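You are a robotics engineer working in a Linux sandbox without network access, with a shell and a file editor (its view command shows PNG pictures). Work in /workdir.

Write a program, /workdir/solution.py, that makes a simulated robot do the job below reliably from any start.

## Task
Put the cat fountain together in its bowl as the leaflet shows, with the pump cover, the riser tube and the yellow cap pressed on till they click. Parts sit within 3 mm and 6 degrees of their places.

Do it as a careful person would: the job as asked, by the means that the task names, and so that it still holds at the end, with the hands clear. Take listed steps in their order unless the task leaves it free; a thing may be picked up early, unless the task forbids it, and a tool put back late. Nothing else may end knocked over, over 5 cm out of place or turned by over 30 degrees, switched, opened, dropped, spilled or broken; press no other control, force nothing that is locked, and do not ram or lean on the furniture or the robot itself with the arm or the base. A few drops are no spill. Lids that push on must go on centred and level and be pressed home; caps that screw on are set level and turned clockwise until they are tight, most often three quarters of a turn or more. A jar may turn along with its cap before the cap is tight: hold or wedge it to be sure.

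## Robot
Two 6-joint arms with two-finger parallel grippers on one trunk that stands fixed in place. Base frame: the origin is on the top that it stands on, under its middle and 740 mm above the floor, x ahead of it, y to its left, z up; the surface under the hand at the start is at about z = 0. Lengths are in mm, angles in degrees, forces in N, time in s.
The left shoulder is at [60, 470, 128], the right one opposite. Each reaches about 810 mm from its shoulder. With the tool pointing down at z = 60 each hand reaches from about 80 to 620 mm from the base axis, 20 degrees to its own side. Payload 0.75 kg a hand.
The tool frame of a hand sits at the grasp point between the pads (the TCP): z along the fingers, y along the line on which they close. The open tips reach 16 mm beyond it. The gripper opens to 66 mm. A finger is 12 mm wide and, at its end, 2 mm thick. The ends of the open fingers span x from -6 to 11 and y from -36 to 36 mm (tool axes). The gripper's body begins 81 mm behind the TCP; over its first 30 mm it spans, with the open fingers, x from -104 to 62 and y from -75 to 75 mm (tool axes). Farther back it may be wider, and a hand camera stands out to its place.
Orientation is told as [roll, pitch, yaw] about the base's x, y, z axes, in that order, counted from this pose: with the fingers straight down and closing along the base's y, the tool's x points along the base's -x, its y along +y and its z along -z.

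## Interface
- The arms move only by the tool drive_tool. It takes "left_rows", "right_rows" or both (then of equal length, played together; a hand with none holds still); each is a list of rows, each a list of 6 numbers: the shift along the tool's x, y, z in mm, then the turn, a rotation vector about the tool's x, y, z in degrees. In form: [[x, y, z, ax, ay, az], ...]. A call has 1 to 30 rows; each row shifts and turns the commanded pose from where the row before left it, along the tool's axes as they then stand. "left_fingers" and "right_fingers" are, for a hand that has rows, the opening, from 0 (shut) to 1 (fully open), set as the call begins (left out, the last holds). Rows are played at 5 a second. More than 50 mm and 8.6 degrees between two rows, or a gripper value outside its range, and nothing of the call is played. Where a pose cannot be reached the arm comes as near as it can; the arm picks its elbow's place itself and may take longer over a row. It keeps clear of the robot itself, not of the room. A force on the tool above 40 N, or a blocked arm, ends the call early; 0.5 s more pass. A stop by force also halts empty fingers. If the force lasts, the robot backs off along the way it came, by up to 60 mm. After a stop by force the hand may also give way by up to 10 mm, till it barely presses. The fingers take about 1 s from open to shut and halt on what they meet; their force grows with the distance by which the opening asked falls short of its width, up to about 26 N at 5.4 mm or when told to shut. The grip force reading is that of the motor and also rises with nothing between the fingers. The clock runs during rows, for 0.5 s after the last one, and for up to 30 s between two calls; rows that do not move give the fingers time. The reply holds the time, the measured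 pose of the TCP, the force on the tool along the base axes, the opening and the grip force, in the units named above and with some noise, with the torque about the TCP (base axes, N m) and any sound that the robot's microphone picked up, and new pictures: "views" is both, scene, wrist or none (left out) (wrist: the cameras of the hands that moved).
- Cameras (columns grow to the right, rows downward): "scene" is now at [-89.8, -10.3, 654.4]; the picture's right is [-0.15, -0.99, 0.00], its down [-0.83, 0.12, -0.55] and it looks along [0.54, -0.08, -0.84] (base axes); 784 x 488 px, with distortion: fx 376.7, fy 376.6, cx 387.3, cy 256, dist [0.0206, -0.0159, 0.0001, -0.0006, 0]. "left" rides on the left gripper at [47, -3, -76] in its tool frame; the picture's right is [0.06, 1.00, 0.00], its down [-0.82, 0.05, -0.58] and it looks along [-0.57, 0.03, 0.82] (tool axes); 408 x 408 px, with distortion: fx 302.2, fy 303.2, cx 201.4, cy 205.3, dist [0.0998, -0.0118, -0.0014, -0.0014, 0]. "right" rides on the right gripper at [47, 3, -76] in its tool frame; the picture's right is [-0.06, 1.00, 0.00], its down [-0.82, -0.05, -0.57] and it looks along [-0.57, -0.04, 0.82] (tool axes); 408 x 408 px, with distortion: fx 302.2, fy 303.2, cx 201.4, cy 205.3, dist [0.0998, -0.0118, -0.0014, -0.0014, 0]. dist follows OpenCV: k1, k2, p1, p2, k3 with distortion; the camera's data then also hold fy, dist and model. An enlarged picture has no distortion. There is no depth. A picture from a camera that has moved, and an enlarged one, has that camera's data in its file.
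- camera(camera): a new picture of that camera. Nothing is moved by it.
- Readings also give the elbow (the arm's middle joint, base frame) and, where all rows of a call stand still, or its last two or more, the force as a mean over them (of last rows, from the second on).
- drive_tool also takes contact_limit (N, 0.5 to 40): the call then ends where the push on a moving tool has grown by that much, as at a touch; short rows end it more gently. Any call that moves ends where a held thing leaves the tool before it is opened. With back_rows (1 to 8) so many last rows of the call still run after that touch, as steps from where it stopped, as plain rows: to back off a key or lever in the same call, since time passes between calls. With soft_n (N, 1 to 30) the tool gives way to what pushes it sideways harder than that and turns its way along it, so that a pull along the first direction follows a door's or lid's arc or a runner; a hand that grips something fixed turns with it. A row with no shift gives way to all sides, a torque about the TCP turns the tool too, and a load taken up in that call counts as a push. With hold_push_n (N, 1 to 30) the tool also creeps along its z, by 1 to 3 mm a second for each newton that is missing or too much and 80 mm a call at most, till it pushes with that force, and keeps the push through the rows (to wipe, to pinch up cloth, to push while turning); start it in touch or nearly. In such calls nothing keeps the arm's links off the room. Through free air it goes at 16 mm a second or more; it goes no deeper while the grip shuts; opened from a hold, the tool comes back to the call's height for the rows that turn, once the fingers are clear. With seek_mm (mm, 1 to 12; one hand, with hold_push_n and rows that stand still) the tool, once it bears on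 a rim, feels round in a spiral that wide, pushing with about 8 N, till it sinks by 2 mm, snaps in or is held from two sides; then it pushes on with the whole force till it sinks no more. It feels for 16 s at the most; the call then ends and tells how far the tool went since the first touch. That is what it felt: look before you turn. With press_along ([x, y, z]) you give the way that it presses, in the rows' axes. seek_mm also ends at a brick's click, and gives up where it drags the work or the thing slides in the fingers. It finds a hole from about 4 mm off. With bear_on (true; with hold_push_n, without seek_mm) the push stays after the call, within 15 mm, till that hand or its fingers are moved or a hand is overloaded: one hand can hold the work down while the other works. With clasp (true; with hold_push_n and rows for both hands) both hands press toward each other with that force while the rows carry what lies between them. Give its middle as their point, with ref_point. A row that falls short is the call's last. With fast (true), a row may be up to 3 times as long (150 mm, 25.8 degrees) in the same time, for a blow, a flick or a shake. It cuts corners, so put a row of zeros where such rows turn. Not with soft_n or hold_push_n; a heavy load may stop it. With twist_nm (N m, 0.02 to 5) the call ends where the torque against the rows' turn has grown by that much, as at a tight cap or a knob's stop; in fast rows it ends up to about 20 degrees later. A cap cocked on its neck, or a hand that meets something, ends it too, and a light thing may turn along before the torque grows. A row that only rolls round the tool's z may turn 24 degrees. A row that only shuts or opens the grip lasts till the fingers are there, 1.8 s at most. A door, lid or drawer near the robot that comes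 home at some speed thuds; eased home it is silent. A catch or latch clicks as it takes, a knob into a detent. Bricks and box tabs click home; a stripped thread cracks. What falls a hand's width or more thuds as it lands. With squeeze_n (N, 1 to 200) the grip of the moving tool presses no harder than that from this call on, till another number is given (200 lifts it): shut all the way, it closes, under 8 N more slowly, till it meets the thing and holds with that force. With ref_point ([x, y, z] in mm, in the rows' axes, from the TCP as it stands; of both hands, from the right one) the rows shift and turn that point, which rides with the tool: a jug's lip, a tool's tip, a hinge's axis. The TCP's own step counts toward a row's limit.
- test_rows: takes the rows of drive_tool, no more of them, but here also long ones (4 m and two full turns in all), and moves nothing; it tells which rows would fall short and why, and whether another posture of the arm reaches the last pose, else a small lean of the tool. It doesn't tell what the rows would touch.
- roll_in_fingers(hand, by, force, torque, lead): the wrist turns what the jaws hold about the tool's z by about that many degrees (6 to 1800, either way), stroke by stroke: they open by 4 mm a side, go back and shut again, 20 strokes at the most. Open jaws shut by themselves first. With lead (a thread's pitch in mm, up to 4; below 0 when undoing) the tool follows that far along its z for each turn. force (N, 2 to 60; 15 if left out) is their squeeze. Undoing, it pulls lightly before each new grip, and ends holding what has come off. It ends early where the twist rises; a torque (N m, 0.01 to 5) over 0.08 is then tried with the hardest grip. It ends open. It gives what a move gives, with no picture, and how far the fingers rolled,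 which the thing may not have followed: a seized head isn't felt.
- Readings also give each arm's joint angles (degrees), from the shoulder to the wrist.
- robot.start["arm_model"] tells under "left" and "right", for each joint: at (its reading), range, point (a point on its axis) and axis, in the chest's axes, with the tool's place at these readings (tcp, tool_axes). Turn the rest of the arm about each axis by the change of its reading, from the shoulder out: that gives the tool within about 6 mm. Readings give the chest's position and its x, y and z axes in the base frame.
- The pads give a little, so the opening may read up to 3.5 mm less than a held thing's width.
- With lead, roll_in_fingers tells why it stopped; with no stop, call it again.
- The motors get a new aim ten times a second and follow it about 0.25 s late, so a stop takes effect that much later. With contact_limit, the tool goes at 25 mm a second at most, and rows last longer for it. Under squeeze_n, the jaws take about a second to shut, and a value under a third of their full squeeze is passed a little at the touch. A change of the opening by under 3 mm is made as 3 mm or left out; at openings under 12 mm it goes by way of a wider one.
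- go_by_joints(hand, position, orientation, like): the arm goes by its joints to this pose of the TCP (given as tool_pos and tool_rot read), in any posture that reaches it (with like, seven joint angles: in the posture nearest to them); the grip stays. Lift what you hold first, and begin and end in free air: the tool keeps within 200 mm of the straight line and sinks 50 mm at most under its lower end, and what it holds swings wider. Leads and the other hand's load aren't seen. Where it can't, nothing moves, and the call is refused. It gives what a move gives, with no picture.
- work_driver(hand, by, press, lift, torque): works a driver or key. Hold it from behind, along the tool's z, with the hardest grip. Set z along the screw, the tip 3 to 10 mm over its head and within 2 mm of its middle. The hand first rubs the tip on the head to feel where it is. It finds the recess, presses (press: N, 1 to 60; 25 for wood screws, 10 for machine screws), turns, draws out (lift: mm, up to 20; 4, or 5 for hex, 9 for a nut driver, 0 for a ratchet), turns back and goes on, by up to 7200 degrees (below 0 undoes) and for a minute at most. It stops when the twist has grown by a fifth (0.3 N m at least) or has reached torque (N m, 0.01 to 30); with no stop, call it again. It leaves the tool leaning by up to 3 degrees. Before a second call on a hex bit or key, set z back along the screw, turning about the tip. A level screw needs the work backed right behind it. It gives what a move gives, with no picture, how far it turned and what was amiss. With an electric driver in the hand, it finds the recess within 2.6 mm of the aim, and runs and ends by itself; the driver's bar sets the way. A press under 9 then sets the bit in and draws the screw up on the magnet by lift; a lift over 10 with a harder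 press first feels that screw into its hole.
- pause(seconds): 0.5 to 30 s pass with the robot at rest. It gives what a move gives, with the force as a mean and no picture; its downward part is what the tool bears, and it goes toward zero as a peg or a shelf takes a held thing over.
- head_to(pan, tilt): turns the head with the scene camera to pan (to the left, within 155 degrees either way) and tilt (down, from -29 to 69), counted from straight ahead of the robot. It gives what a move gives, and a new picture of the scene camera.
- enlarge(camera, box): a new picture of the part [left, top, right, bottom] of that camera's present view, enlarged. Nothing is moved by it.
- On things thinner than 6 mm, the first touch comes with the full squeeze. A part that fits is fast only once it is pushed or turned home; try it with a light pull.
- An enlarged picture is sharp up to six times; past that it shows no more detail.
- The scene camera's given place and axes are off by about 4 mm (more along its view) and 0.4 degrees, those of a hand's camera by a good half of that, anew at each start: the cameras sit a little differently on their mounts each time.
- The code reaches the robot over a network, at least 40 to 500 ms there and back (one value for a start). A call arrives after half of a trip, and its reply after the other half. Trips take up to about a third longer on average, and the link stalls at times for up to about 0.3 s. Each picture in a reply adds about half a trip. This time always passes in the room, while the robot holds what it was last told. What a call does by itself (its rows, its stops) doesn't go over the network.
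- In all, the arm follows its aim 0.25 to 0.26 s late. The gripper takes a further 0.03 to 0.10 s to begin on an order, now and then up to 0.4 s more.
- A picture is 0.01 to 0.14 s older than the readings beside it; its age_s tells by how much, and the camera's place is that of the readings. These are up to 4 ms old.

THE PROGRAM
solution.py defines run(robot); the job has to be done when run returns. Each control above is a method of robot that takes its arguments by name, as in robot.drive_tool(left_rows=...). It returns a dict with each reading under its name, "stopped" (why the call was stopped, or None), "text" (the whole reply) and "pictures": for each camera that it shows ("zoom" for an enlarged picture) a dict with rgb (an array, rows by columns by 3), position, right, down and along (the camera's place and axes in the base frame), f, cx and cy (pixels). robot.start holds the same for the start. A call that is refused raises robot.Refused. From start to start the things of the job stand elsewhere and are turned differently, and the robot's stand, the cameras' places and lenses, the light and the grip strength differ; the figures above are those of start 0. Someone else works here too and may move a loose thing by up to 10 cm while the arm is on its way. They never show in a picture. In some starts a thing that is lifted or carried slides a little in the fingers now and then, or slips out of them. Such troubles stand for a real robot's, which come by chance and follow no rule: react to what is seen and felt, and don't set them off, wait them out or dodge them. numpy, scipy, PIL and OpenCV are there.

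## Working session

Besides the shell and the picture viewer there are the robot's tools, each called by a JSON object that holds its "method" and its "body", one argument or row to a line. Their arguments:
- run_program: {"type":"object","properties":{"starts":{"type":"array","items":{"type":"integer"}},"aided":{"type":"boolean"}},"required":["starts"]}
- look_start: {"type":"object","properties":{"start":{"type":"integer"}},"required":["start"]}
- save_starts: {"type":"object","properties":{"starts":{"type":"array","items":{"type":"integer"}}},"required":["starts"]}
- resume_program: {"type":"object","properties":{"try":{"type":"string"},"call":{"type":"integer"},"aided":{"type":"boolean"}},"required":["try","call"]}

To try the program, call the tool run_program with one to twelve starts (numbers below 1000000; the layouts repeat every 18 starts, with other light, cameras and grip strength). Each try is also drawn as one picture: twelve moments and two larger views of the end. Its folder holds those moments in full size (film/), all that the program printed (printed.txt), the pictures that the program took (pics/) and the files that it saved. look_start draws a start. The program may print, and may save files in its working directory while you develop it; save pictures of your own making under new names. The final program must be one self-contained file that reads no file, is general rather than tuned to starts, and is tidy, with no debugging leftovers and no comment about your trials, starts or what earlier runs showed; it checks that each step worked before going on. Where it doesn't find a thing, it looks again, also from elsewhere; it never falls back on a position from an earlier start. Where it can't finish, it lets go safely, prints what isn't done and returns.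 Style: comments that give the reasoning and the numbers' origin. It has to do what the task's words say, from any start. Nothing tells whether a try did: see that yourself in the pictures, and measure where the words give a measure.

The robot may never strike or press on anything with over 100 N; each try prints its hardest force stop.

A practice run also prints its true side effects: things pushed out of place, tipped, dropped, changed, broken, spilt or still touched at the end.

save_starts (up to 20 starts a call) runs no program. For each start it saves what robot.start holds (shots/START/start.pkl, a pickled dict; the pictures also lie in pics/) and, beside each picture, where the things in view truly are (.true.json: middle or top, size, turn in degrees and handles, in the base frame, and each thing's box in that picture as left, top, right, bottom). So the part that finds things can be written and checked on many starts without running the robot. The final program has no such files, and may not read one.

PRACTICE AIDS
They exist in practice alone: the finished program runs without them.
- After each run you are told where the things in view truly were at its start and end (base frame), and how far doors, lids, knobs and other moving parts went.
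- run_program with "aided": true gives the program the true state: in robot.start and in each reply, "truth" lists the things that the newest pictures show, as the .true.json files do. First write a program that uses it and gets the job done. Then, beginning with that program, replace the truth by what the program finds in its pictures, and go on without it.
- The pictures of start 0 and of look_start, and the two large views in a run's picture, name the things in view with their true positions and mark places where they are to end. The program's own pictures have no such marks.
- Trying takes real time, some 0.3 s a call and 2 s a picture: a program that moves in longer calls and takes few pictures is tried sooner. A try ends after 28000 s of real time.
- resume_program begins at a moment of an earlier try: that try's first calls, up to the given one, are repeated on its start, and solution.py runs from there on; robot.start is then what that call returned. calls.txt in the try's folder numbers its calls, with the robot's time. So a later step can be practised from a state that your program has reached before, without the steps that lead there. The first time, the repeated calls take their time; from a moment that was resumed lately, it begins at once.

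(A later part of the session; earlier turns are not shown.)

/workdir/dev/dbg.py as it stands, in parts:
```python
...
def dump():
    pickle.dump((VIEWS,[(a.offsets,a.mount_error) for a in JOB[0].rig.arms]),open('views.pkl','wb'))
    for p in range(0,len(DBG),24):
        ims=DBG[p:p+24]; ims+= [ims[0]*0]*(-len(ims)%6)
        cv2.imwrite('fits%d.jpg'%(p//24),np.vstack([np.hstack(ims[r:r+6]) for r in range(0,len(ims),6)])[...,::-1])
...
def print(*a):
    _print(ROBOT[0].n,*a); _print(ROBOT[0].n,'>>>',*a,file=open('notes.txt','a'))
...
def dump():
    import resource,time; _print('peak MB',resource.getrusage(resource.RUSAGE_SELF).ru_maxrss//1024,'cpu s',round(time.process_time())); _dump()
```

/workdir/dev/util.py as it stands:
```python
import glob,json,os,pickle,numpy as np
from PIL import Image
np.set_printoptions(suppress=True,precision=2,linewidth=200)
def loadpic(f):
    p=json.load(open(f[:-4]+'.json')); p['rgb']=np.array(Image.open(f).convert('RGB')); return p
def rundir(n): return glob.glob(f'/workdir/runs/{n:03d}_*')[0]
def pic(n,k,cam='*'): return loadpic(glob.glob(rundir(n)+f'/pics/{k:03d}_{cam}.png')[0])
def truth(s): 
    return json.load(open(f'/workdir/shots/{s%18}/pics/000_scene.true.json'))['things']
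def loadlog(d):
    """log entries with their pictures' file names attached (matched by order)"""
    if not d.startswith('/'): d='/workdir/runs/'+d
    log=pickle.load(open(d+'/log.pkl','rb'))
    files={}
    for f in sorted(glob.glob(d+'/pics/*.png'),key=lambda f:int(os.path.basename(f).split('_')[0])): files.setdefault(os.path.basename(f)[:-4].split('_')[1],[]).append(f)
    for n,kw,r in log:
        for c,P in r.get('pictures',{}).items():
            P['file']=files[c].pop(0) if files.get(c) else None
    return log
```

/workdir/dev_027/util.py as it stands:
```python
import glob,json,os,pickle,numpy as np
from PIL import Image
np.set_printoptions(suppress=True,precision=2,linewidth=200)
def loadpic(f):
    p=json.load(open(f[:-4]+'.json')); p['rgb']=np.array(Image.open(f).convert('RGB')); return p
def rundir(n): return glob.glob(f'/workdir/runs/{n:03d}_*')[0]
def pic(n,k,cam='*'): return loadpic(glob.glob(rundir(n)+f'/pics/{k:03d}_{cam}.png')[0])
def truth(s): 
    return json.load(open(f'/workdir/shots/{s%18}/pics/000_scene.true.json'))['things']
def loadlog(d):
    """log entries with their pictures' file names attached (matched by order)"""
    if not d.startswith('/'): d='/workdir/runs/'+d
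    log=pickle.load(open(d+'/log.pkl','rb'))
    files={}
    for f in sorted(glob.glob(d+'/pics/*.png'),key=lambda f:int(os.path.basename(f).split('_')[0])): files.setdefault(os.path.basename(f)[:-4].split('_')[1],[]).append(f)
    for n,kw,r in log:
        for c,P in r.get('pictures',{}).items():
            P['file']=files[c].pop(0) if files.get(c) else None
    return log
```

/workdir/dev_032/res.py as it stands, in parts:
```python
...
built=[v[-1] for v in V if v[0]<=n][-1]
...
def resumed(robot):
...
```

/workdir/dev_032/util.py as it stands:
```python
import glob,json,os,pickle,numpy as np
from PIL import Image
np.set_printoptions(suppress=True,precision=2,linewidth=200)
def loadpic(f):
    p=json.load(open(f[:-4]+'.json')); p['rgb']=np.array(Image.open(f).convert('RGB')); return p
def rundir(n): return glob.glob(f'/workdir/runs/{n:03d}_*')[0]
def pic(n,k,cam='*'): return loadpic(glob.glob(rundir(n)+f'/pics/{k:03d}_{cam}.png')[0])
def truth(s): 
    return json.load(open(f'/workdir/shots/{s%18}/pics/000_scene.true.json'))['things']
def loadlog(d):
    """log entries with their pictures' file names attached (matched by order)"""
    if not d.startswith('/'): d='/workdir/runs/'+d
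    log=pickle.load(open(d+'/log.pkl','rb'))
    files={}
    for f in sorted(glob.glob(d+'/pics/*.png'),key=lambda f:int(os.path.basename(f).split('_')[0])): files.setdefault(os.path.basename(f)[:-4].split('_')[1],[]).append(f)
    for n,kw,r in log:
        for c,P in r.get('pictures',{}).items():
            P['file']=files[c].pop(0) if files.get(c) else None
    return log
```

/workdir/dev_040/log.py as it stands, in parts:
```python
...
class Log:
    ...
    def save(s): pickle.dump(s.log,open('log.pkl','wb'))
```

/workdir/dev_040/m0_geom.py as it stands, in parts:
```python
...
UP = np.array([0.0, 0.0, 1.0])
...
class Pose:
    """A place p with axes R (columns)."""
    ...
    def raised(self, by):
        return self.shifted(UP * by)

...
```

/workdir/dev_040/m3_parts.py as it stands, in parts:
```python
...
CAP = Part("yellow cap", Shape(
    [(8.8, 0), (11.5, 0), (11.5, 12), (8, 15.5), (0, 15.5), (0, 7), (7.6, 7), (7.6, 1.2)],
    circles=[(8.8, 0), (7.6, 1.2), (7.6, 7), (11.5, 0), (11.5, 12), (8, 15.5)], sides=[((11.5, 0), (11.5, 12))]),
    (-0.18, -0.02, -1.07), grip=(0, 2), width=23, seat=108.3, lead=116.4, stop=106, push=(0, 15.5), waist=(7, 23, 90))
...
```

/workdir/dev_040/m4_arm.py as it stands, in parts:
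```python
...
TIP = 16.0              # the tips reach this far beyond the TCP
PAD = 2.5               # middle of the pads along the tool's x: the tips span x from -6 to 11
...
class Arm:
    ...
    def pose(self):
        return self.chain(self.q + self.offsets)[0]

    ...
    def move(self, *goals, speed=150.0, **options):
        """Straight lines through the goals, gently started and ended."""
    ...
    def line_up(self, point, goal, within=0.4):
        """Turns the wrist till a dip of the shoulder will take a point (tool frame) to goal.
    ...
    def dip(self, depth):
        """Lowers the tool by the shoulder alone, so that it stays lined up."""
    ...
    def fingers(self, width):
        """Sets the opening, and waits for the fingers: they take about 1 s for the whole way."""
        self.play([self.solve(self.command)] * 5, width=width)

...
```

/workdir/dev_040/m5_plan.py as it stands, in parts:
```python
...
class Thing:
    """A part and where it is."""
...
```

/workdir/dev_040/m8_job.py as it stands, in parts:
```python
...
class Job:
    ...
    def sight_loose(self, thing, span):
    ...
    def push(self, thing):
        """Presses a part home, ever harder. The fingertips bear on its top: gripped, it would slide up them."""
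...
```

View /workdir/runs/042_start69/film.png

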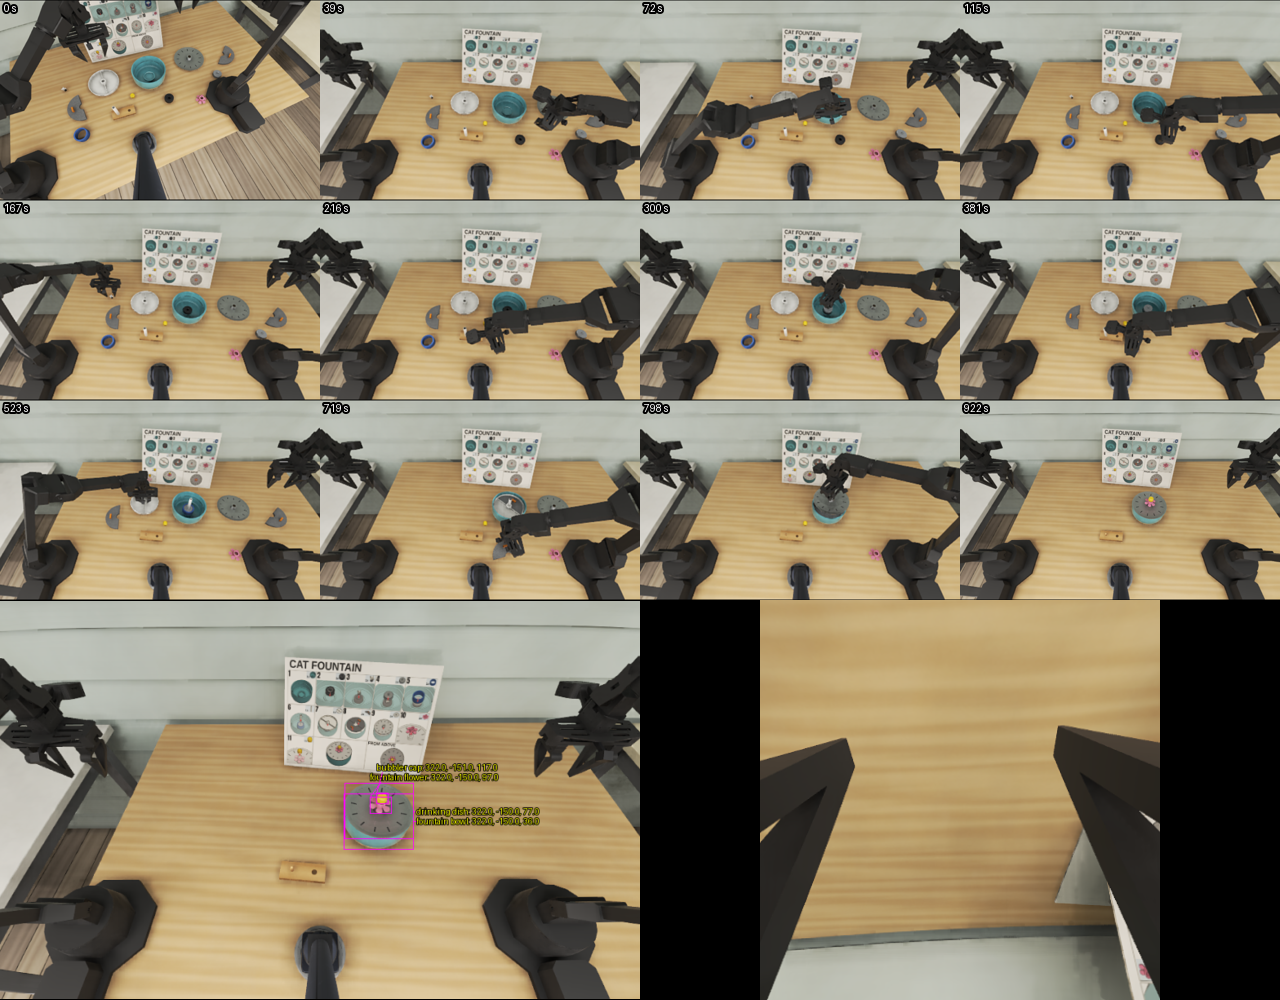

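```bash
cd /workdir/runs/042_start69; awk '($1>=165 && $1<=186)||($1>=292 && $1<=313)' notes.txt | cut -c1-120; python3 - <<'EOF'
import pickle,glob
L=pickle.load(open('log.pkl','rb'))
for i in (181,308,579,580,581,582):
    n,kw,r=L[i]; print(i,n,[l for l in r['text'].split('\n') if not l.startswith(('left_','chest','head'))])
    print('   rows',[[round(x,1) for x in row] for row in kw.get('right_rows',[])])
# all runs: in which kind of call were snaps heard, and other sounds
import collections
C=collections.Counter()
for f in sorted(glob.glob('/workdir/runs/0*/log.pkl')):
    try: L=pickle.load(open(f,'rb'))
    except Exception: continue
    for i,(n,kw,r) in enumerate(L):
        if r.get('heard'): C[str(r['heard'])]+=1
print(C)
EOF
```

```text
165 down -1.5 [ 0.1 0.5 0.7 -0.1 0.1 -0.1] [0. 0.9 5. ]
169 inspect pump cover 0.74/415 d[-0.3 -0.3 1. 0. 0. 0. ]
172 inspect pump cover 0.69/426 d[-0. 0.1 -0.3 -0. 0. 0. ]
180 push 18 right 0 [ 0.6 0.2 -0.2] [-0.9 -2.1 3.8]
181 heard snap
181 pushed [ 0.8 0.7 -1.5]
185 inspect pump cover 0.70/424 d[ 0.4 0.4 -1.1 0. 0. -0. ]
185 RELAY foam sleeve 64 12.492524970200291
295 push 18 right 0 [0.8 0.5 0.1] [-1.3 -2.5 3. ]
296 pushed [0.7 0.4 0.1]
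300 inspect riser tube 0.77/235 d[ 0.5 -0.1 0. 0. -0. -0. ]
307 push 24 right 0 [ 0.8 0.3 -0.1] [-1.5 -1.9 3. ]
308 heard snap
308 pushed [ 0.4 -0.3 -0.9]
312 inspect riser tube 0.78/234 d[-0.7 -0.2 -1.3 -0. 0. 0. ]
312 RELAY filter carrier 22 15.731132700612996
181 drive_tool ['clock: 307.6', 'right_tool_pos: [323.9, -145.3, 56.1]', 'right_tool_rot: [-1.0, -0.8, 47.2]', 'right_wrist_force: [0.2, 0.1, 1.9]', 'right_wrist_torque: [0.04, 0.01, 0.02]', 'right_gripper_width: 24.3', 'right_gripper_force: 0.2', 'right_joint angles: [51.4, 18.1, 0.0, 99.4, -1.2, 61.8, 4.7]', 'right_elbow: [154.1, -353.2, 395.1]', "right joints allow a turn about the tool's z of: [170.0, -180.0]", 'heard: snap']
   rows [[5.9, -0.4, 5.1, 0.0, 1.1, 0.0], [6.3, -0.3, 11.7, 0.1, 1.9, -0.0], [0.0, 0.0, 0.0, 0.0, 0.0, 0.0], [-8.2, 0.3, -16.8, -0.2, -2.6, 0.1], [-3.6, 0.1, -7.2, -0.1, -1.1, 0.0]]
308 drive_tool ['clock: 491.3', 'right_tool_pos: [324.8, -146.0, 132.4]', 'right_tool_rot: [-1.3, -0.1, 47.1]', 'right_wrist_force: [-0.1, -1.0, 1.2]', 'right_wrist_torque: [-0.01, -0.02, 0.01]', 'right_gripper_width: 8.4', 'right_gripper_force: 0.0', 'right_joint angles: [51.3, 13.5, 0.0, 90.8, -1.3, 75.8, 4.5]', 'right_elbow: [140.1, -370.0, 406.2]', "right joints allow a turn about the tool's z of: [170.0, -180.0]", 'heard: snap']
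   rows [[5.3, 0.0, 8.6, 0.1, 1.5, -0.1], [5.1, 0.1, 15.4, 0.2, 2.3, -0.0], [0.0, 0.0, 0.0, 0.0, 0.0, 0.0], [-6.0, -0.2, -21.8, -0.2, -3.3, 0.1], [-2.8, -0.1, -9.4, -0.1, -1.4, 0.0]]
579 drive_tool ['clock: 910.9', 'right_tool_pos: [324.0, -145.0, 141.0]', 'right_tool_rot: [-0.7, -0.3, 46.9]', 'right_wrist_force: [-0.3, -0.5, 4.6]', 'right_wrist_torque: [-0.04, 0.0, -0.01]', 'right_gripper_width: 0.0', 'right_gripper_force: 25.9', 'right_joint angles: [51.3, 13.0, 0.0, 89.8, -0.7, 77.1, 4.5]', 'right_elbow: [139.1, -372.2, 407.2]', "right joints allow a turn about the tool's z of: [170.0, -180.0]"]
   rows [[-0.1, 0.1, 4.5, 0.0, 0.6, -0.0], [-0.1, 0.0, 2.9, 0.0, 0.4, -0.0], [-0.1, 0.0, 2.9, 0.0, 0.4, -0.0], [-0.1, 0.0, 2.5, 0.0, 0.3, -0.0], [0.0, 0.0, 0.0, 0.0, 0.0, 0.0]]
580 drive_tool ['clock: 912.4', 'right_tool_pos: [323.9, -145.5, 141.1]', 'right_tool_rot: [-0.8, -0.2, 46.9]', 'right_wrist_force: [0.1, 0.2, 2.3]', 'right_wrist_torque: [0.04, -0.01, -0.01]', 'right_gripper_width: 0.0', 'right_gripper_force: 26.3', 'right_joint angles: [51.3, 13.0, 0.0, 89.8, -0.8, 77.1, 4.5]', 'right_elbow: [138.3, -371.8, 406.9]', "right joints allow a turn about the tool's z of: [170.0, -180.0]"]
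   rows [[4.3, -0.6, 5.4, 0.0, 0.9, -0.1], [3.8, -0.2, 12.4, 0.2, 1.9, -0.0], [0.0, 0.0, 0.0, 0.0, 0.0, 0.0], [-4.7, 0.3, -17.6, -0.2, -2.7, 0.0], [-2.1, 0.1, -7.6, -0.1, -1.1, 0.0]]
581 drive_tool ['clock: 914.4', 'right_tool_pos: [323.5, -146.4, 170.7]', 'right_tool_rot: [-0.9, -0.1, 46.8]', 'right_wrist_force: [0.2, -0.1, -0.6]', 'right_wrist_torque: [0.03, 0.01, 0.03]', 'right_gripper_width: 0.0', 'right_gripper_force: 25.8', 'right_joint angles: [51.3, 11.8, 0.0, 85.6, -0.9, 82.5, 4.5]', 'right_elbow: [135.0, -376.1, 409.0]', "right joints allow a turn about the tool's z of: [170.0, -180.0]", 'heard: snap']
   rows [[-1.2, -0.3, -12.9, 0.0, -0.9, 0.0], [-0.0, -0.1, -8.9, 0.0, 0.0, 0.0], [-0.0, -0.1, -8.9, 0.0, 0.0, 0.0], [-0.0, -0.1, -6.1, 0.0, 0.0, 0.0], [0.0, 0.0, 0.0, 0.0, 0.0, 0.0], [0.0, 0.0, 0.0, 0.0, 0.0, 0.0], [1.2, 0.0, 6.8, 0.1, 1.0, -0.0]]
582 drive_tool ['clock: 916.0', 'right_tool_pos: [324.7, -146.1, 175.4]', 'right_tool_rot: [-1.3, -1.0, 46.8]', 'right_wrist_force: [-0.4, -1.1, -0.7]', 'right_wrist_torque: [0.01, 0.01, 0.0]', 'right_gripper_width: 66.1', 'right_gripper_force: 0.1', 'right_joint angles: [51.4, 11.3, 0.0, 85.5, -1.4, 82.3, 4.8]', 'right_elbow: [132.9, -377.9, 410.2]', "right joints allow a turn about the tool's z of: [170.0, -180.0]"]
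   rows [[-1.4, 1.2, -8.8, 0.2, -1.5, -0.0], [-0.8, -0.2, -2.4, 0.1, -0.5, 0.0], [0.0, 0.0, 0.0, 0.0, 0.0, 0.0], [0.0, 0.0, 0.0, 0.0, 0.0, 0.0], [1.7, -1.6, 6.8, 0.0, 1.1, 0.0]]
Counter({'snap': 136, 'thud': 4})
```

```bash
cd /workdir/runs; for d in 03[3-9]_* 04*; do [ -f $d/notes.txt ] && awk -v d=$d '/ push /{p=$0} /heard snap/{h=$1; getline nx; split(nx,a," "); if(a[2]!="pushed") print d,h,"|",nx,"|",p}' $d/notes.txt; done | cut -c1-200; ls 042_start69/pics | tail -5
```

```text
034_start50 42 | 45 >>> 15 8 17 top [401.09 -13.88 118.94] start [ 0.66 -0.62 -0.95] moved [-2.04 -0.13 -0.74] [('riser ', [401.0, -11.0, 79.0], 0)] [('pump c', [401.0, -12.0, 38.0], 0), ('riser ', [4
042_start69 581 | 584 inspect yellow cap 0.90/278 d[-0.5 -0.7 0. -0. 0. 0. ] | 579 push 18 right 0 [-0.9 0.3 0.5] [-0.3 -0.5 4.6]
620_zoom.png
623_zoom.json
623_zoom.png
635_zoom.json
635_zoom.png
```

```bash
cd /workdir/dev; cat res.py; cat e24.py; echo ----; cat e25.py
```

```text
# res.py RUN call entry.py : builds solution.py for resume_program from that call
import sys,pickle,base64,subprocess,numpy as np
from util import *
run,n=sys.argv[1],int(sys.argv[2]); d='/workdir/runs/'+run
log=pickle.load(open(d+'/log.pkl','rb')); V,cal=pickle.load(open(d+'/views.pkl','rb'))
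st=log[0][2]; replies=[r for _,_,r in log[1:n+1] if 'left_tool_pos' in r and any(h in r['pictures'] for h in ('left','right'))]
built=[v[-1] for v in V if v[0]<=n][-1]
blob=base64.b64encode(pickle.dumps((st,replies,cal,built))).decode()
open('/tmp/res.py','w').write('''import base64
def resumed(robot):
    st,replies,cal,built=pickle.loads(base64.b64decode("%s"))
    now=robot.start; st=dict(st)
    for k,p in st['pictures'].items(): p['rgb']=np.zeros((488,784,3) if k=='scene' else (408,408,3))
    robot.start=st; job=Job(robot)
    for r in replies:
        for a in job.rig.arms: a.take(r)
    job.rig.call('pause',seconds=0.5)
    for a,(o,m) in zip(job.rig.arms,cal): a.offsets=o; a.mount_error=m; a.calibrated=True; a.jump(a.pose)
    BY={p.name:p for p in NAMES.values()}
    job.built=[Thing(BY[a],Pose(p,R)) for a,p,R in built]
    return job
'''%blob)
subprocess.run(['./mk.sh','/tmp/res.py',*sys.argv[3:]])
def tr(job,*names):
    T=job.rig.robot.camera(camera=job.arm.hand)['truth']; return [(t['centre'],t['tilt']) for t in T if t['name'] in names]
def run(robot):
    robot=ROBOT[0]=Log(robot)
    try:
        job=resumed(robot); job.arm=job.rig.arms[0]; job.park()
        T=true_things(job.rig.call('head_to',pan=0,tilt=55)['truth']); job.head.look()
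        job.loose=[t for t in T if t.part not in (BOWL,PUMP,COVER,IMPELLER,HOLDER)]; job.check_bowl=lambda:None
        part=SLEEVE; part.stop=48; part.lead=43; thing=job.lying(part)[0]; home_=thing.pose
        for cant in (0,7):
          for off in [(0,0),(1.2,0),(-1.2,0),(0,1.2),(0,-1.2),(2.4,0),(-2.4,0),(0,2.4),(0,-2.4)]:
            if not job.held:
                plan=job.plan(thing,job.seats(part),job.rise(part)); seat,entry=job.sight(plan,part,job.last(COVER)); job.pick(plan,thing); arm=job.arm
                job.go(arm,(seat@job.held.pose.inv()).raised(job.rise(part)))
            c=Pose([*off,0],pitched(-cant)); s,e=seat@c,entry@c
            arm.move((e@job.held.pose.inv()).raised(20),speed=60); arm.jump(arm.pose); job.check_hold()
            ok=job.lower(s,e); at=arm.pose@job.held.pose; (t,tilt),=tr(job,'foam sleeve')
            print(cant,off,ok,(seat.R.T@(at.p-seat.p)).round(1),'true-est',(seat.R.T@(t-at(part.shape.middle))).round(1),tilt,arm.force,tr(job,'pump cover'))
            arm.move(arm.pose.raised(35),speed=30)
            if abs(tilt-cant)>4:
                job.check_hold(); thing=job.set_down(home_)
    except Trouble as t: print('END',t)
    finally: robot.save(); dump()
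----
def tr(job,*names):
    T=job.rig.robot.camera(camera=job.arm.hand)['truth']; return [(t['centre'],t['tilt']) for t in T if t['name'] in names]
def run(robot):
    robot=ROBOT[0]=Log(robot)
    try:
        job=resumed(robot); arm=job.arm=job.rig.arms[0]; job.park()
        T=true_things(job.rig.call('head_to',pan=0,tilt=55)['truth']); job.head.look()
        job.loose=[t for t in T if t.part not in (BOWL,PUMP,COVER,IMPELLER,HOLDER)]; job.check_bowl=lambda:None
        part=SLEEVE; thing=job.lying(part)[0]; part.held_shapes=[part.shape]
        for tips,width,sq in ((18,66,5),(18,40,200),(14,66,2),(20,66,5)):
            R=arm.facing(thing.pose.p); tool=lambda:Pose(thing.pose.p+UP*tips,R)@Pose([-PAD,0,-TIP])
            job.go(arm,tool().raised(55)); job.sight_loose(thing,14)
            arm.move(tool().raised(20),speed=80,width=24); job.sight_loose(thing,4)
            arm.move(tool().raised(4),speed=40); arm.line_up(np.zeros(3),tool().p,within=0.8); arm.dip(arm.pose.p[2]-tool().p[2])
            arm.fingers(width,squeeze_n=sq); print(tips,width,sq,'width',arm.width,job.rig.reply['right_gripper_force'],arm.force,tr(job,'foam sleeve'))
            job.held=Thing(part,arm.pose.inv()@thing.pose)
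            arm.move(arm.pose.raised(25),speed=50); print('  lifted',arm.width,(arm.pose@job.held.pose)(part.shape.middle),tr(job,'foam sleeve'))
            try: job.check_hold()
            except Trouble as t: print(t)
            arm.move(arm.pose.raised(40),speed=100); arm.move(arm.pose.raised(-40),speed=100); print('  shaken',arm.width,(arm.pose@job.held.pose)(part.shape.middle),tr(job,'foam sleeve'))
            arm.move(tool(),speed=30); arm.fingers(24,squeeze_n=200); job.held=None; arm.move(arm.pose.raised(35),speed=50); arm.fingers(OPEN)
    except Trouble as t: print('END',t)
    finally: robot.save(); dump()
```

```bash
cd /workdir/dev; cat > e31.py <<'EOF'
def tr(job):
    T=job.rig.robot.camera(camera=job.arm.hand)['truth']; return [(t['name'][:6],t['centre'],t['foot_top_z']) for t in T if t['name'] in ('bubbler cap','riser tube','pump cover')]
def run(robot):
    robot=ROBOT[0]=Log(robot)
    try:
        job=resumed(robot); arm=job.arm=job.rig.arms[0]
        print([t.part.name for t in job.built]); print(tr(job))
        thing=Thing(CAP,Pose(job.built[0].pose.p+UP*(CAP.seat+1.5))); job.loose=[thing]
        job.push(thing); print(tr(job))
    except Trouble as t: print('END',t)
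    finally: robot.save(); dump()
EOF
python3 res.py 042_start69 584 e31.py; sed -n 600,640p ../runs/042_start69/calls.txt; wc -l ../runs/042_start69/calls.txt; tail -8 ../runs/042_start69/calls.txt
```

```text
585 ../runs/042_start69/calls.txt
578 909.3 s drive_tool
579 910.9 s drive_tool
580 912.4 s drive_tool
581 914.4 s drive_tool
582 916.0 s drive_tool
583 916.7 s go_by_joints
584 916.8 s enlarge
585 921.5 s drive_tool
```

{"method": "resume_program", "body": {
  "try": "042_start69",
  "call": 583,
  "aided": true
}}

```text
start 69: the program ran to its end; ended at 977 s after 50 calls; force stops 0; side effects: none; picture: runs/043_start69/film.png
truly, at the start (base frame, mm): fountain bowl middle [322.0, -150.0, 36.0], turned -92.0 degrees; fountain pump middle [161.0, -191.0, 11.0], turned -173.0 degrees; impeller middle [420.0, 278.0, 11.0], turned 88.0 degrees; foam sleeve middle [151.0, 241.0, 13.0], turned -47.0 degrees; filter carrier middle [383.0, 83.0, 11.0], turned -1.0 degrees; filter cartridge middle [272.0, -617.0, 10.0], turned 131.0 degrees; filter cartridge middle [290.0, 250.0, 10.0], turned 5.0 degrees; drinking dish middle [348.0, -405.0, 11.0], turned -80.0 degrees; fountain flower middle [95.0, -337.0, 9.0], turned -165.0 degrees; pump cover middle [191.0, -491.0, 12.0], turned -90.0 degrees; riser tube middle [184.0, 65.0, 50.0], turned -96.0 degrees; bubbler cap middle [249.0, -29.0, 8.0], turned 36.0 degrees; drying holder middle [181.0, 40.0, 14.0], turned -96.0 degrees; leaflet middle [611.0, -111.0, 133.0], turned -97.0 degrees
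truly, at the end (base frame, mm): fountain bowl middle [322.0, -150.0, 36.0], turned -92.0 degrees; impeller middle [322.0, -151.0, 25.0], turned -48.0 degrees; filter carrier middle [323.0, -151.0, 55.0], turned -135.0 degrees; filter cartridge middle [297.0, -124.0, 57.0], turned 45.0 degrees; drinking dish middle [322.0, -150.0, 77.0], turned -45.0 degrees; fountain flower middle [322.0, -150.0, 97.0], turned 165.0 degrees; bubbler cap middle [322.0, -151.0, 117.0], turned 52.0 degrees; drying holder middle [181.0, 40.0, 14.0], turned -96.0 degrees; leaflet middle [611.0, -111.0, 133.0], turned -97.0 degrees
3 ['bowl', 'pump', 'impeller', 'pump cover', 'foam sleeve', 'riser tube', 'filter carrier', 'filter cartridge', 'filter cartridge', 'drinking dish', 'flower']
4 [('pump c', [322.0, -150.0, 38.0], [26.0, 50.0]), ('riser ', [322.0, -150.0, 78.0], [40.0, 116.0]), ('bubble', [322.0, -151.0, 117.0], [110.0, 125.0])]
50 [('pump c', [322.0, -150.0, 38.0], [26.0, 50.0]), ('riser ', [322.0, -150.0, 78.0], [40.0, 116.0]), ('bubble', [322.0, -151.0, 117.0], [110.0, 125.0])]
peak MB 143 cpu s 3
```

```bash
cd /workdir/runs/043_start69; cat notes.txt | cut -c1-130
```

```text
3 >>> ['bowl', 'pump', 'impeller', 'pump cover', 'foam sleeve', 'riser tube', 'filter carrier', 'filter cartridge', 'filter cartri
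4 >>> [('pump c', [322.0, -150.0, 38.0], [26.0, 50.0]), ('riser ', [322.0, -150.0, 78.0], [40.0, 116.0]), ('bubble', [322.0, -151.
7 inspect yellow cap 0.90/278 d[-0.3 -0.3 0.2 0.1 -0. -0. ]
11 push 18 right 0 [0.4 0.6 0.5] [-1.4 -1.6 4.2]
12 pushed [0.7 0.5 0.6]
16 inspect yellow cap 0.90/280 d[ 0.1 -0.1 0.1 0. 0. 0. ]
20 push 24 right 0 [1. 0.9 0.4] [-0.9 -1.5 3.9]
21 pushed [1.2 0.6 0.4]
25 inspect yellow cap 0.89/279 d[-0.1 0. -0.1 -0. -0. -0. ]
32 push 30 right 0 [1.5 1. 0.5] [-1.4 -2.3 5. ]
33 pushed [1.3 0.7 0.6]
37 inspect yellow cap 0.89/278 d[ 0.1 0. -0. -0. -0. -0. ]
44 push 34 right 0 [1. 0.8 0.2] [-0.5 -2.3 3. ]
45 pushed [0.6 0.4 0.4]
49 inspect yellow cap 0.89/279 d[ 0.1 -0.1 0.2 0. 0. 0. ]
50 >>> [('pump c', [322.0, -150.0, 38.0], [26.0, 50.0]), ('riser ', [322.0, -150.0, 78.0], [40.0, 116.0]), ('bubble', [322.0, -151
```

```bash
cd /workdir/dev; cat > e31.py <<'EOF'
def tr(job):
    T=job.rig.robot.camera(camera=job.arm.hand)['truth']; return [(t['name'][:6],t['foot_top_z'],t['tilt']) for t in T if t['name'] in ('bubbler cap','riser tube','pump cover','fountain pump','fountain flower')]
def run(robot):
    robot=ROBOT[0]=Log(robot)
    try:
        job=resumed(robot); arm=job.arm=job.rig.arms[0]
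        print(tr(job))
        thing=Thing(CAP,Pose(job.built[0].pose.p+UP*(CAP.seat+1.5))); job.loose=[thing]
        R=arm.pose.R; tool=lambda:Pose(thing.pose.p+UP*4,R)@Pose([-PAD,0,-TIP])
        arm.move(tool().raised(25),speed=80,width=45); job.sight_loose(thing,4)
        arm.move(tool().raised(4),speed=40); arm.line_up(np.zeros(3),tool().p,within=0.8); arm.dip(arm.pose.p[2]-tool().p[2])
        arm.fingers(0); z=arm.pose.p[2]; print('grip',arm.width,arm.force)
        for k in range(1,9):
            arm.dip(-2*k+arm.pose.p[2]-z); print(k,round(arm.pose.p[2]-z,1),arm.width,arm.force,tr(job))
    except Trouble as t: print('END',t)
    finally: robot.save(); dump()
EOF
python3 res.py 042_start69 584 e31.py
```

```text
(no output)
```

{"method": "resume_program", "body": {
  "try": "042_start69",
  "call": 583,
  "aided": true
}}

```text
start 69: the program ran to its end; ended at 940 s after 25 calls; force stops 0; side effects: cf bubbler is still touched; picture: runs/044_start69/film.png
truly, at the start (base frame, mm): fountain bowl middle [322.0, -150.0, 36.0], turned -92.0 degrees; fountain pump middle [161.0, -191.0, 11.0], turned -173.0 degrees; impeller middle [420.0, 278.0, 11.0], turned 88.0 degrees; foam sleeve middle [151.0, 241.0, 13.0], turned -47.0 degrees; filter carrier middle [383.0, 83.0, 11.0], turned -1.0 degrees; filter cartridge middle [272.0, -617.0, 10.0], turned 131.0 degrees; filter cartridge middle [290.0, 250.0, 10.0], turned 5.0 degrees; drinking dish middle [348.0, -405.0, 11.0], turned -80.0 degrees; fountain flower middle [95.0, -337.0, 9.0], turned -165.0 degrees; pump cover middle [191.0, -491.0, 12.0], turned -90.0 degrees; riser tube middle [184.0, 65.0, 50.0], turned -96.0 degrees; bubbler cap middle [249.0, -29.0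, 8.0], turned 36.0 degrees; drying holder middle [181.0, 40.0, 14.0], turned -96.0 degrees; leaflet middle [611.0, -111.0, 133.0], turned -97.0 degrees
truly, at the end (base frame, mm): fountain bowl middle [322.0, -150.0, 36.0], turned -92.0 degrees; drinking dish middle [322.0, -150.0, 77.0], turned -45.0 degrees; fountain flower middle [322.0, -151.0, 97.0], turned 165.0 degrees; bubbler cap middle [322.0, -151.0, 122.0], turned 52.0 degrees; drying holder middle [181.0, 40.0, 14.0], turned -96.0 degrees; leaflet middle [611.0, -111.0, 133.0], turned -97.0 degrees
4 [('founta', [88.0, 106.0], 0), ('bubble', [110.0, 125.0], 0)]
9 grip 22.0 [ 0.  -1.7  1.7]
11 1 -0.0 22.0 [1.  0.1 1.8] [('founta', [88.0, 106.0], 0), ('bubble', [109.0, 125.0], 0)]
13 2 -0.0 22.0 [-0.1 -0.8 -0.3] [('founta', [88.0, 106.0], 0), ('bubble', [109.0, 125.0], 0)]
15 3 0.1 22.0 [ 1.2  1.  -1.2] [('founta', [88.0, 106.0], 0), ('bubble', [110.0, 125.0], 0)]
17 4 0.2 22.0 [ 0.3  0.8 -1.2] [('founta', [88.0, 106.0], 0), ('bubble', [110.0, 125.0], 0)]
19 5 1.8 22.0 [ 2.8  1.7 -0.5] [('founta', [88.0, 106.0], 0), ('bubble', [111.0, 127.0], 0)]
21 6 3.1 22.0 [ 1.3  1.7 -0.3] [('founta', [88.0, 106.0], 0), ('bubble', [112.0, 128.0], 1)]
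23 7 4.1 22.0 [ 1.3  2.9 -2.4] [('founta', [88.0, 106.0], 0), ('bubble', [113.0, 129.0], 1)]
25 8 4.6 22.0 [ 1.   2.1 -3.2] [('founta', [88.0, 106.0], 0), ('bubble', [114.0, 130.0], 1)]
peak MB 133 cpu s 1
```

{"method": "resume_program", "body": {
  "try": "042_start69",
  "call": 571,
  "aided": true
}}

```text
start 69: the program ran to its end; ended at 926 s after 25 calls; force stops 0; side effects: cf bubbler is still touched; picture: runs/045_start69/film.png
truly, at the start (base frame, mm): fountain bowl middle [322.0, -150.0, 36.0], turned -92.0 degrees; fountain pump middle [161.0, -191.0, 11.0], turned -173.0 degrees; impeller middle [420.0, 278.0, 11.0], turned 88.0 degrees; foam sleeve middle [151.0, 241.0, 13.0], turned -47.0 degrees; filter carrier middle [383.0, 83.0, 11.0], turned -1.0 degrees; filter cartridge middle [272.0, -617.0, 10.0], turned 131.0 degrees; filter cartridge middle [290.0, 250.0, 10.0], turned 5.0 degrees; drinking dish middle [348.0, -405.0, 11.0], turned -80.0 degrees; fountain flower middle [95.0, -337.0, 9.0], turned -165.0 degrees; pump cover middle [191.0, -491.0, 12.0], turned -90.0 degrees; riser tube middle [184.0, 65.0, 50.0], turned -96.0 degrees; bubbler cap middle [249.0, -29.0, 8.0], turned 36.0 degrees; drying holder middle [181.0, 40.0, 14.0], turned -96.0 degrees; leaflet middle [611.0, -111.0, 133.0], turned -97.0 degrees
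truly, at the end (base frame, mm): fountain bowl middle [322.0, -150.0, 36.0], turned -92.0 degrees; impeller middle [322.0, -151.0, 25.0], turned -48.0 degrees; filter carrier middle [323.0, -151.0, 55.0], turned -135.0 degrees; filter cartridge middle [297.0, -124.0, 57.0], turned 45.0 degrees; drinking dish middle [322.0, -150.0, 77.0], turned -45.0 degrees; fountain flower middle [322.0, -151.0, 97.0], turned 165.0 degrees; riser tube middle [322.0, -150.0, 78.0], turned -128.0 degrees; bubbler cap middle [322.0, -150.0, 125.0], turned 52.0 degrees; drying holder middle [181.0, 40.0, 14.0], turned -96.0 degrees; leaflet middle [611.0, -111.0, 133.0], turned -97.0 degrees
4 [('founta', [8.0, 30.0], 0), ('founta', [88.0, 106.0], 0), ('pump c', [26.0, 50.0], 0), ('riser ', [40.0, 116.0], 0), ('bubble', [110.0, 125.0], 0)]
9 grip 22.0 [-1.1 -1.1  1.2]
11 1 0.0 22.0 [-1.5 -1.4 -0.4] [('founta', [8.0, 30.0], 0), ('founta', [88.0, 106.0], 0), ('pump c', [26.0, 50.0], 0), ('riser ', [40.0, 116.0], 0), ('bubble', [109.0, 125.0], 0)]
13 2 0.1 22.0 [-0.1 -1.1 -0.7] [('founta', [8.0, 30.0], 0), ('founta', [88.0, 106.0], 0), ('pump c', [26.0, 50.0], 0), ('riser ', [40.0, 116.0], 0), ('bubble', [110.0, 125.0], 0)]
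15 3 0.1 22.0 [ 1.8  1.3 -0.2] [('founta', [8.0, 30.0], 0), ('founta', [88.0, 106.0], 0), ('pump c', [26.0, 50.0], 0), ('riser ', [40.0, 116.0], 0), ('bubble', [110.0, 125.0], 0)]
17 4 0.2 22.0 [1.8 1.7 1. ] [('founta', [8.0, 30.0], 0), ('founta', [88.0, 106.0], 0), ('pump c', [26.0, 50.0], 0), ('riser ', [40.0, 116.0], 0), ('bubble', [110.0, 125.0], 0)]
19 5 2.4 22.0 [1.9 1.5 0.3] [('founta', [8.0, 30.0], 0), ('founta', [88.0, 106.0], 0), ('pump c', [26.0, 50.0], 0), ('riser ', [40.0, 116.0], 0), ('bubble', [112.0, 127.0], 0)]
21 6 3.3 22.0 [ 0.8  1.5 -0.2] [('founta', [8.0, 30.0], 0), ('founta', [88.0, 106.0], 0), ('pump c', [26.0, 50.0], 0), ('riser ', [40.0, 116.0], 0), ('bubble', [113.0, 128.0], 0)]
23 7 5.8 22.0 [ 1.8  2.3 -0.7] [('founta', [8.0, 30.0], 0), ('founta', [88.0, 106.0], 0), ('pump c', [26.0, 50.0], 0), ('riser ', [40.0, 116.0], 0), ('bubble', [115.0, 131.0], 1)]
25 8 7.8 22.0 [ 1.2  2.9 -0.5] [('founta', [8.0, 30.0], 0), ('founta', [88.0, 106.0], 0), ('pump c', [26.0, 50.0], 0), ('riser ', [40.0, 116.0], 0), ('bubble', [117.0, 133.0], 1)]
peak MB 132 cpu s 1
```

```bash
cd /workdir/dev; sed -i 's/for k in range(1,9):/for k in range(4,22,2):/' e31.py; python3 res.py 042_start69 584 e31.py
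```

```text
(no output)
```

{"method": "resume_program", "body": {
  "try": "042_start69",
  "call": 583,
  "aided": true
}}

```text
start 69: the program ran to its end; ended at 942 s after 27 calls; force stops 0; side effects: cf bubbler is still touched; picture: runs/046_start69/film.png
truly, at the start (base frame, mm): fountain bowl middle [322.0, -150.0, 36.0], turned -92.0 degrees; fountain pump middle [161.0, -191.0, 11.0], turned -173.0 degrees; impeller middle [420.0, 278.0, 11.0], turned 88.0 degrees; foam sleeve middle [151.0, 241.0, 13.0], turned -47.0 degrees; filter carrier middle [383.0, 83.0, 11.0], turned -1.0 degrees; filter cartridge middle [272.0, -617.0, 10.0], turned 131.0 degrees; filter cartridge middle [290.0, 250.0, 10.0], turned 5.0 degrees; drinking dish middle [348.0, -405.0, 11.0], turned -80.0 degrees; fountain flower middle [95.0, -337.0, 9.0], turned -165.0 degrees; pump cover middle [191.0, -491.0, 12.0], turned -90.0 degrees; riser tube middle [184.0, 65.0, 50.0], turned -96.0 degrees; bubbler cap middle [249.0, -29.0, 8.0], turned 36.0 degrees; drying holder middle [181.0, 40.0, 14.0], turned -96.0 degrees; leaflet middle [611.0, -111.0, 133.0], turned -97.0 degrees
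truly, at the end (base frame, mm): fountain bowl middle [322.0, -150.0, 36.0], turned -92.0 degrees; filter carrier middle [323.0, -148.0, 79.0], turned -135.0 degrees; drinking dish middle [323.0, -148.0, 99.0], turned -45.0 degrees; fountain flower middle [322.0, -149.0, 119.0], turned 165.0 degrees; bubbler cap middle [321.0, -151.0, 145.0], turned 52.0 degrees; drying holder middle [181.0, 40.0, 14.0], turned -96.0 degrees; leaflet middle [611.0, -111.0, 133.0], turned -97.0 degrees
4 [('founta', [88.0, 106.0], 0), ('bubble', [110.0, 125.0], 0)]
9 grip 22.0 [-0.4 -2.4  0.7]
11 4 0.1 22.0 [ 0.2  0.4 -1.7] [('founta', [88.0, 106.0], 0), ('bubble', [110.0, 125.0], 0)]
13 6 0.7 22.0 [ 0.2  0.3 -2.5] [('founta', [88.0, 106.0], 0), ('bubble', [110.0, 126.0], 0)]
15 8 5.7 22.0 [ 1.5  2.3 -3.1] [('founta', [88.0, 106.0], 0), ('bubble', [115.0, 131.0], 1)]
17 10 8.8 22.0 [ 2.6  2.6 -3. ] [('founta', [90.0, 110.0], 1), ('bubble', [118.0, 134.0], 1)]
19 12 11.4 22.0 [ 0.7  1.6 -4. ] [('founta', [92.0, 112.0], 1), ('bubble', [120.0, 137.0], 1)]
21 14 15.4 22.0 [ 1.1  1.6 -5.2] [('founta', [96.0, 116.0], 2), ('bubble', [124.0, 141.0], 2)]
23 16 20.4 22.0 [ 3.   2.6 -4.2] [('founta', [101.0, 122.0], 3), ('bubble', [129.0, 146.0], 3)]
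25 18 22.7 22.0 [ 0.8  1.8 -3.9] [('founta', [103.0, 124.0], 3), ('bubble', [131.0, 148.0], 3)]
27 20 28.1 22.0 [ 0.8  1.9 -4.5] [('founta', [108.0, 130.0], 3), ('bubble', [137.0, 153.0], 3)]
peak MB 133 cpu s 1
```

```bash
cd /workdir/dev; cat rp.py; cat lib.py; cat x5.py | head -40
```

```text
# replays the measurements of runs with the present code: rp.py [-k kind,part] run...
from lib import *
import lib,sys,re,time
ALL=[BOWL,PUMP,IMPELLER,COVER,SLEEVE,RISER,CARRIER,CARTRIDGE,DISH,FLOWER,CAP]; BY={p.name:p for p in ALL}
def cases(run):
    log=loadlog(run); V,cal=pickle.load(open('/workdir/runs/'+run+'/views.pkl','rb')); rig=rig_of(log,cal)
    D={}
    for l in open('/workdir/runs/'+run+'/notes.txt'):
        m=re.match(r'(\d+) (\w+) .*?\d\.\d\d/\d+ d\[(.*?)\]',l)
        if m: D[int(m[1]),m[2]]=np.array(m[3].split(),float)
    prev=None
    for n,kind,name,cp,cR,fp,fR,share,built in V:
        if kind not in ('pick','hold','sight','inspect'): continue
        j=n
        while 'left_tool_pos' not in log[j][2]: j-=1
        arm=[a for a in rig.arms if a.hand==log[n][1]['camera']][0]; arm.take(dict(log[j][2],pictures={}))
        d=D[n,kind]; fit=Pose(fp,fR); ref=Pose(fp-d[:3],turn(-d[3:])@fR)
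        def look(points=None,margin=0,arm=arm,n=n,cp=cp,cR=cR):
            v=arm.view(loadpic(log[n][2]['pictures']['zoom']['file'])); v.pose=Pose(cp,cR); return v
        arm.look=look
        job=Job.__new__(Job); job.rig=rig; job.arm=arm; job.built=[Thing(BY[a],Pose(p,R)) for a,p,R in built]; job.loose=[]
        yield n,kind,BY[name],job,ref,fit,share,(kind=='pick' and prev!='pick')
        prev=kind
def redo(kind,part,job,ref,first):
    out=[]; lib.note=lambda *a:out.extend(x for x in a if isinstance(x,Fit))
    try:
        if kind=='pick': job.loose=[Thing(part,ref)]; job.sight_loose(job.loose[0],14 if first else 4)
        elif kind=='hold': job.held=Thing(part,job.arm.pose.inv()@ref); job.check_hold()
        elif kind=='inspect': job.inspect(part,ref)
        else:
            t=job.last(part); t.pose=ref
            job.sight_frame(t) if part in (BOWL,DISH) else job.sight_under(t)
    except Trouble: pass
    return out[0]
if __name__=='__main__':
    S={}; args=sys.argv[1:]; only=args.pop(0)[1:].split(',') if args[0][0]=='-' else None
    for run in args:
        for n,kind,part,job,ref,old,share,first in cases(run):
            if only and not any(o in part.name for o in only): continue
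            f=redo(kind,part,job,ref,first); S.setdefault((part.name,kind),[]).append((share,f.share))
            if norm(f.pose(part.shape.middle)-old(part.shape.middle))>1.5 or norm(f.pose.minus(old)[3:])>2.5 or f.share<0.42:
                print(run,n,kind,part.name,'%.2f'%share,old.minus(ref).round(1),'-> %.2f'%f.share,f.pose.minus(ref).round(1))
    for k,v in sorted(S.items()):
        v=np.array(v); print(*k,len(v),np.percentile(v[:,0],[10,50]).round(2),np.percentile(v[:,1],[10,50]).round(2),end=' | ')
import glob
for _f in sorted(glob.glob('/workdir/dev/m[0-9]_*.py')): exec(compile(open(_f).read(),_f,'exec'))
from util import *
def overlay(view,items,size=408,crop=True,gamma=False):
    """items: (shape,pose[,others])"""
    P=[view.project(it[1](visible_edges(view,it[0],it[1],it[2] if len(it)>2 else (),6*1.0)[0])) for it in items]
    al=np.concatenate(P)
    lo,hi=(np.maximum(al.min(0)-20,0),np.minimum(al.max(0)+20,view.size)) if crop and len(al) else (np.zeros(2),view.size)
    k=size/(hi-lo).max(); im=view.rgb.copy()
    if gamma: im=(255*(im/255.)**.6).astype(np.uint8)
    im[view.hidden>0]=im[view.hidden>0]*0.7+[0,0,60]
    im=cv2.warpAffine(im,np.array([[k,0,-k*lo[0]],[0,k,-k*lo[1]]]),(size,size),flags=cv2.INTER_CUBIC)
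    for uv,c in zip(P,[(255,0,0),(0,255,0),(255,0,255),(0,0,255)]*5):
        for u in (uv-lo)*k: cv2.circle(im,tuple(np.round(u*16).astype(int)),16,c,-1,cv2.LINE_AA,4)
    return im
def grid(ims,out='/workdir/pics/a.png',cols=4,labels=None):
    h=max(i.shape[0] for i in ims); w=max(i.shape[1] for i in ims); W=np.zeros((h*((len(ims)+cols-1)//cols),w*min(cols,len(ims)),3),np.uint8)
    for n,i in enumerate(ims):
        i=np.ascontiguousarray(i)
        if labels: cv2.putText(i,str(labels[n]),(3,14),0,0.45,(255,255,255),3); cv2.putText(i,str(labels[n]),(3,14),0,0.45,(200,0,0),1)
        W[(n//cols)*h:(n//cols)*h+i.shape[0],(n%cols)*w:(n%cols)*w+i.shape[1]]=i
    Image.fromarray(W).save(out)
class FakeRobot:
    def __init__(s,start): s.start=start
def rig_of(log,cal=None):
    st=dict(log[0][2]); st['pictures']={c:loadpic(p['file']) for c,p in st['pictures'].items()}
    rig=Rig(FakeRobot(st))
    for n,kw,r in log[1:]:
        if 'left_tool_pos' in r and any(h in r['pictures'] for h in ('left','right')):
            for a in rig.arms: a.take(r)
    if cal is not None:
        for a,(o,m) in zip(rig.arms,cal): a.offsets=np.array(o); a.mount_error=np.array(m); a.calibrated=True
    return rig
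CAL0=[([-1.67,-0.1,-0.01,2.22,2.31,-0.69],[-0.3,-0.7,-0.18,-0.49,-0.25,0.01]),([-0.71,-0.12,-0.01,2.42,0.11,-3.13],[-0.48,-0.75,-0.6,-0.01,0.14,0.04])]
from lib import *
import time
exec(open('dbg.py').read().split('_print=print')[0])
def rough(run,n,part,near):
    log=loadlog(run); V,cal=pickle.load(open('/workdir/runs/'+run+'/views.pkl','rb'))
    v=[x for x in V if x[0]==n and x[1]=='rough'][0]; BY={p.name:p for p in NAMES.values()}
    view=View(loadpic(log[n-1][2]['pictures']['zoom']['file'])); view.pose=Pose(v[3],v[4])
    full=View(loadpic(list(log[n][2]['pictures'].values())[0]['file'])); blur_others(view,part,wood_tone(full))
    job=Job.__new__(Job); job.loose=[]; job.built=[Thing(BY[a],Pose(p,R)) for a,p,R in v[-1]]
    place=view.on_level(view.size/2,36)*[1,1,0]; ims=[cv2.resize(view.image.astype(np.uint8),(250,250))]
    for tilts in falls(part)[0]:
        t=time.time(); G=[part.resting(place+UP*l,a) for a in attitudes(part,tilts,0) for l in np.arange(0,73,8 if tilts==(0,) else 16)]
        f=locate(view,part.shape,G,70,spread_of(5,5,4,4),[t.solid for t in job.built],tries=40,judge=lambda f:f.evidence if job.has_room(part,f.pose) else -np.inf)
        print(run,n,tilts,len(G),round(f.share,2),f.count,f.pose(part.shape.middle).round(),round(f.pose.tilt),near,round(time.time()-t))
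        ims.append(overlay(view,[(part.shape,f.pose)],250,gamma=True))
    return ims
if __name__=='__main__':
    first=lambda run,a:[int(l.split()[0]) for l in open('/workdir/runs/'+run+'/notes.txt') if ' rough ' in l and int(l.split()[0])>a][0]
    grid(rough('040_start1',135,IMPELLER,[277,3,16])+rough('040_start2',first('040_start2',113),IMPELLER,[219,8,16])+rough('040_start4',first('040_start4',145),IMPELLER,[144,-46,16]))
```

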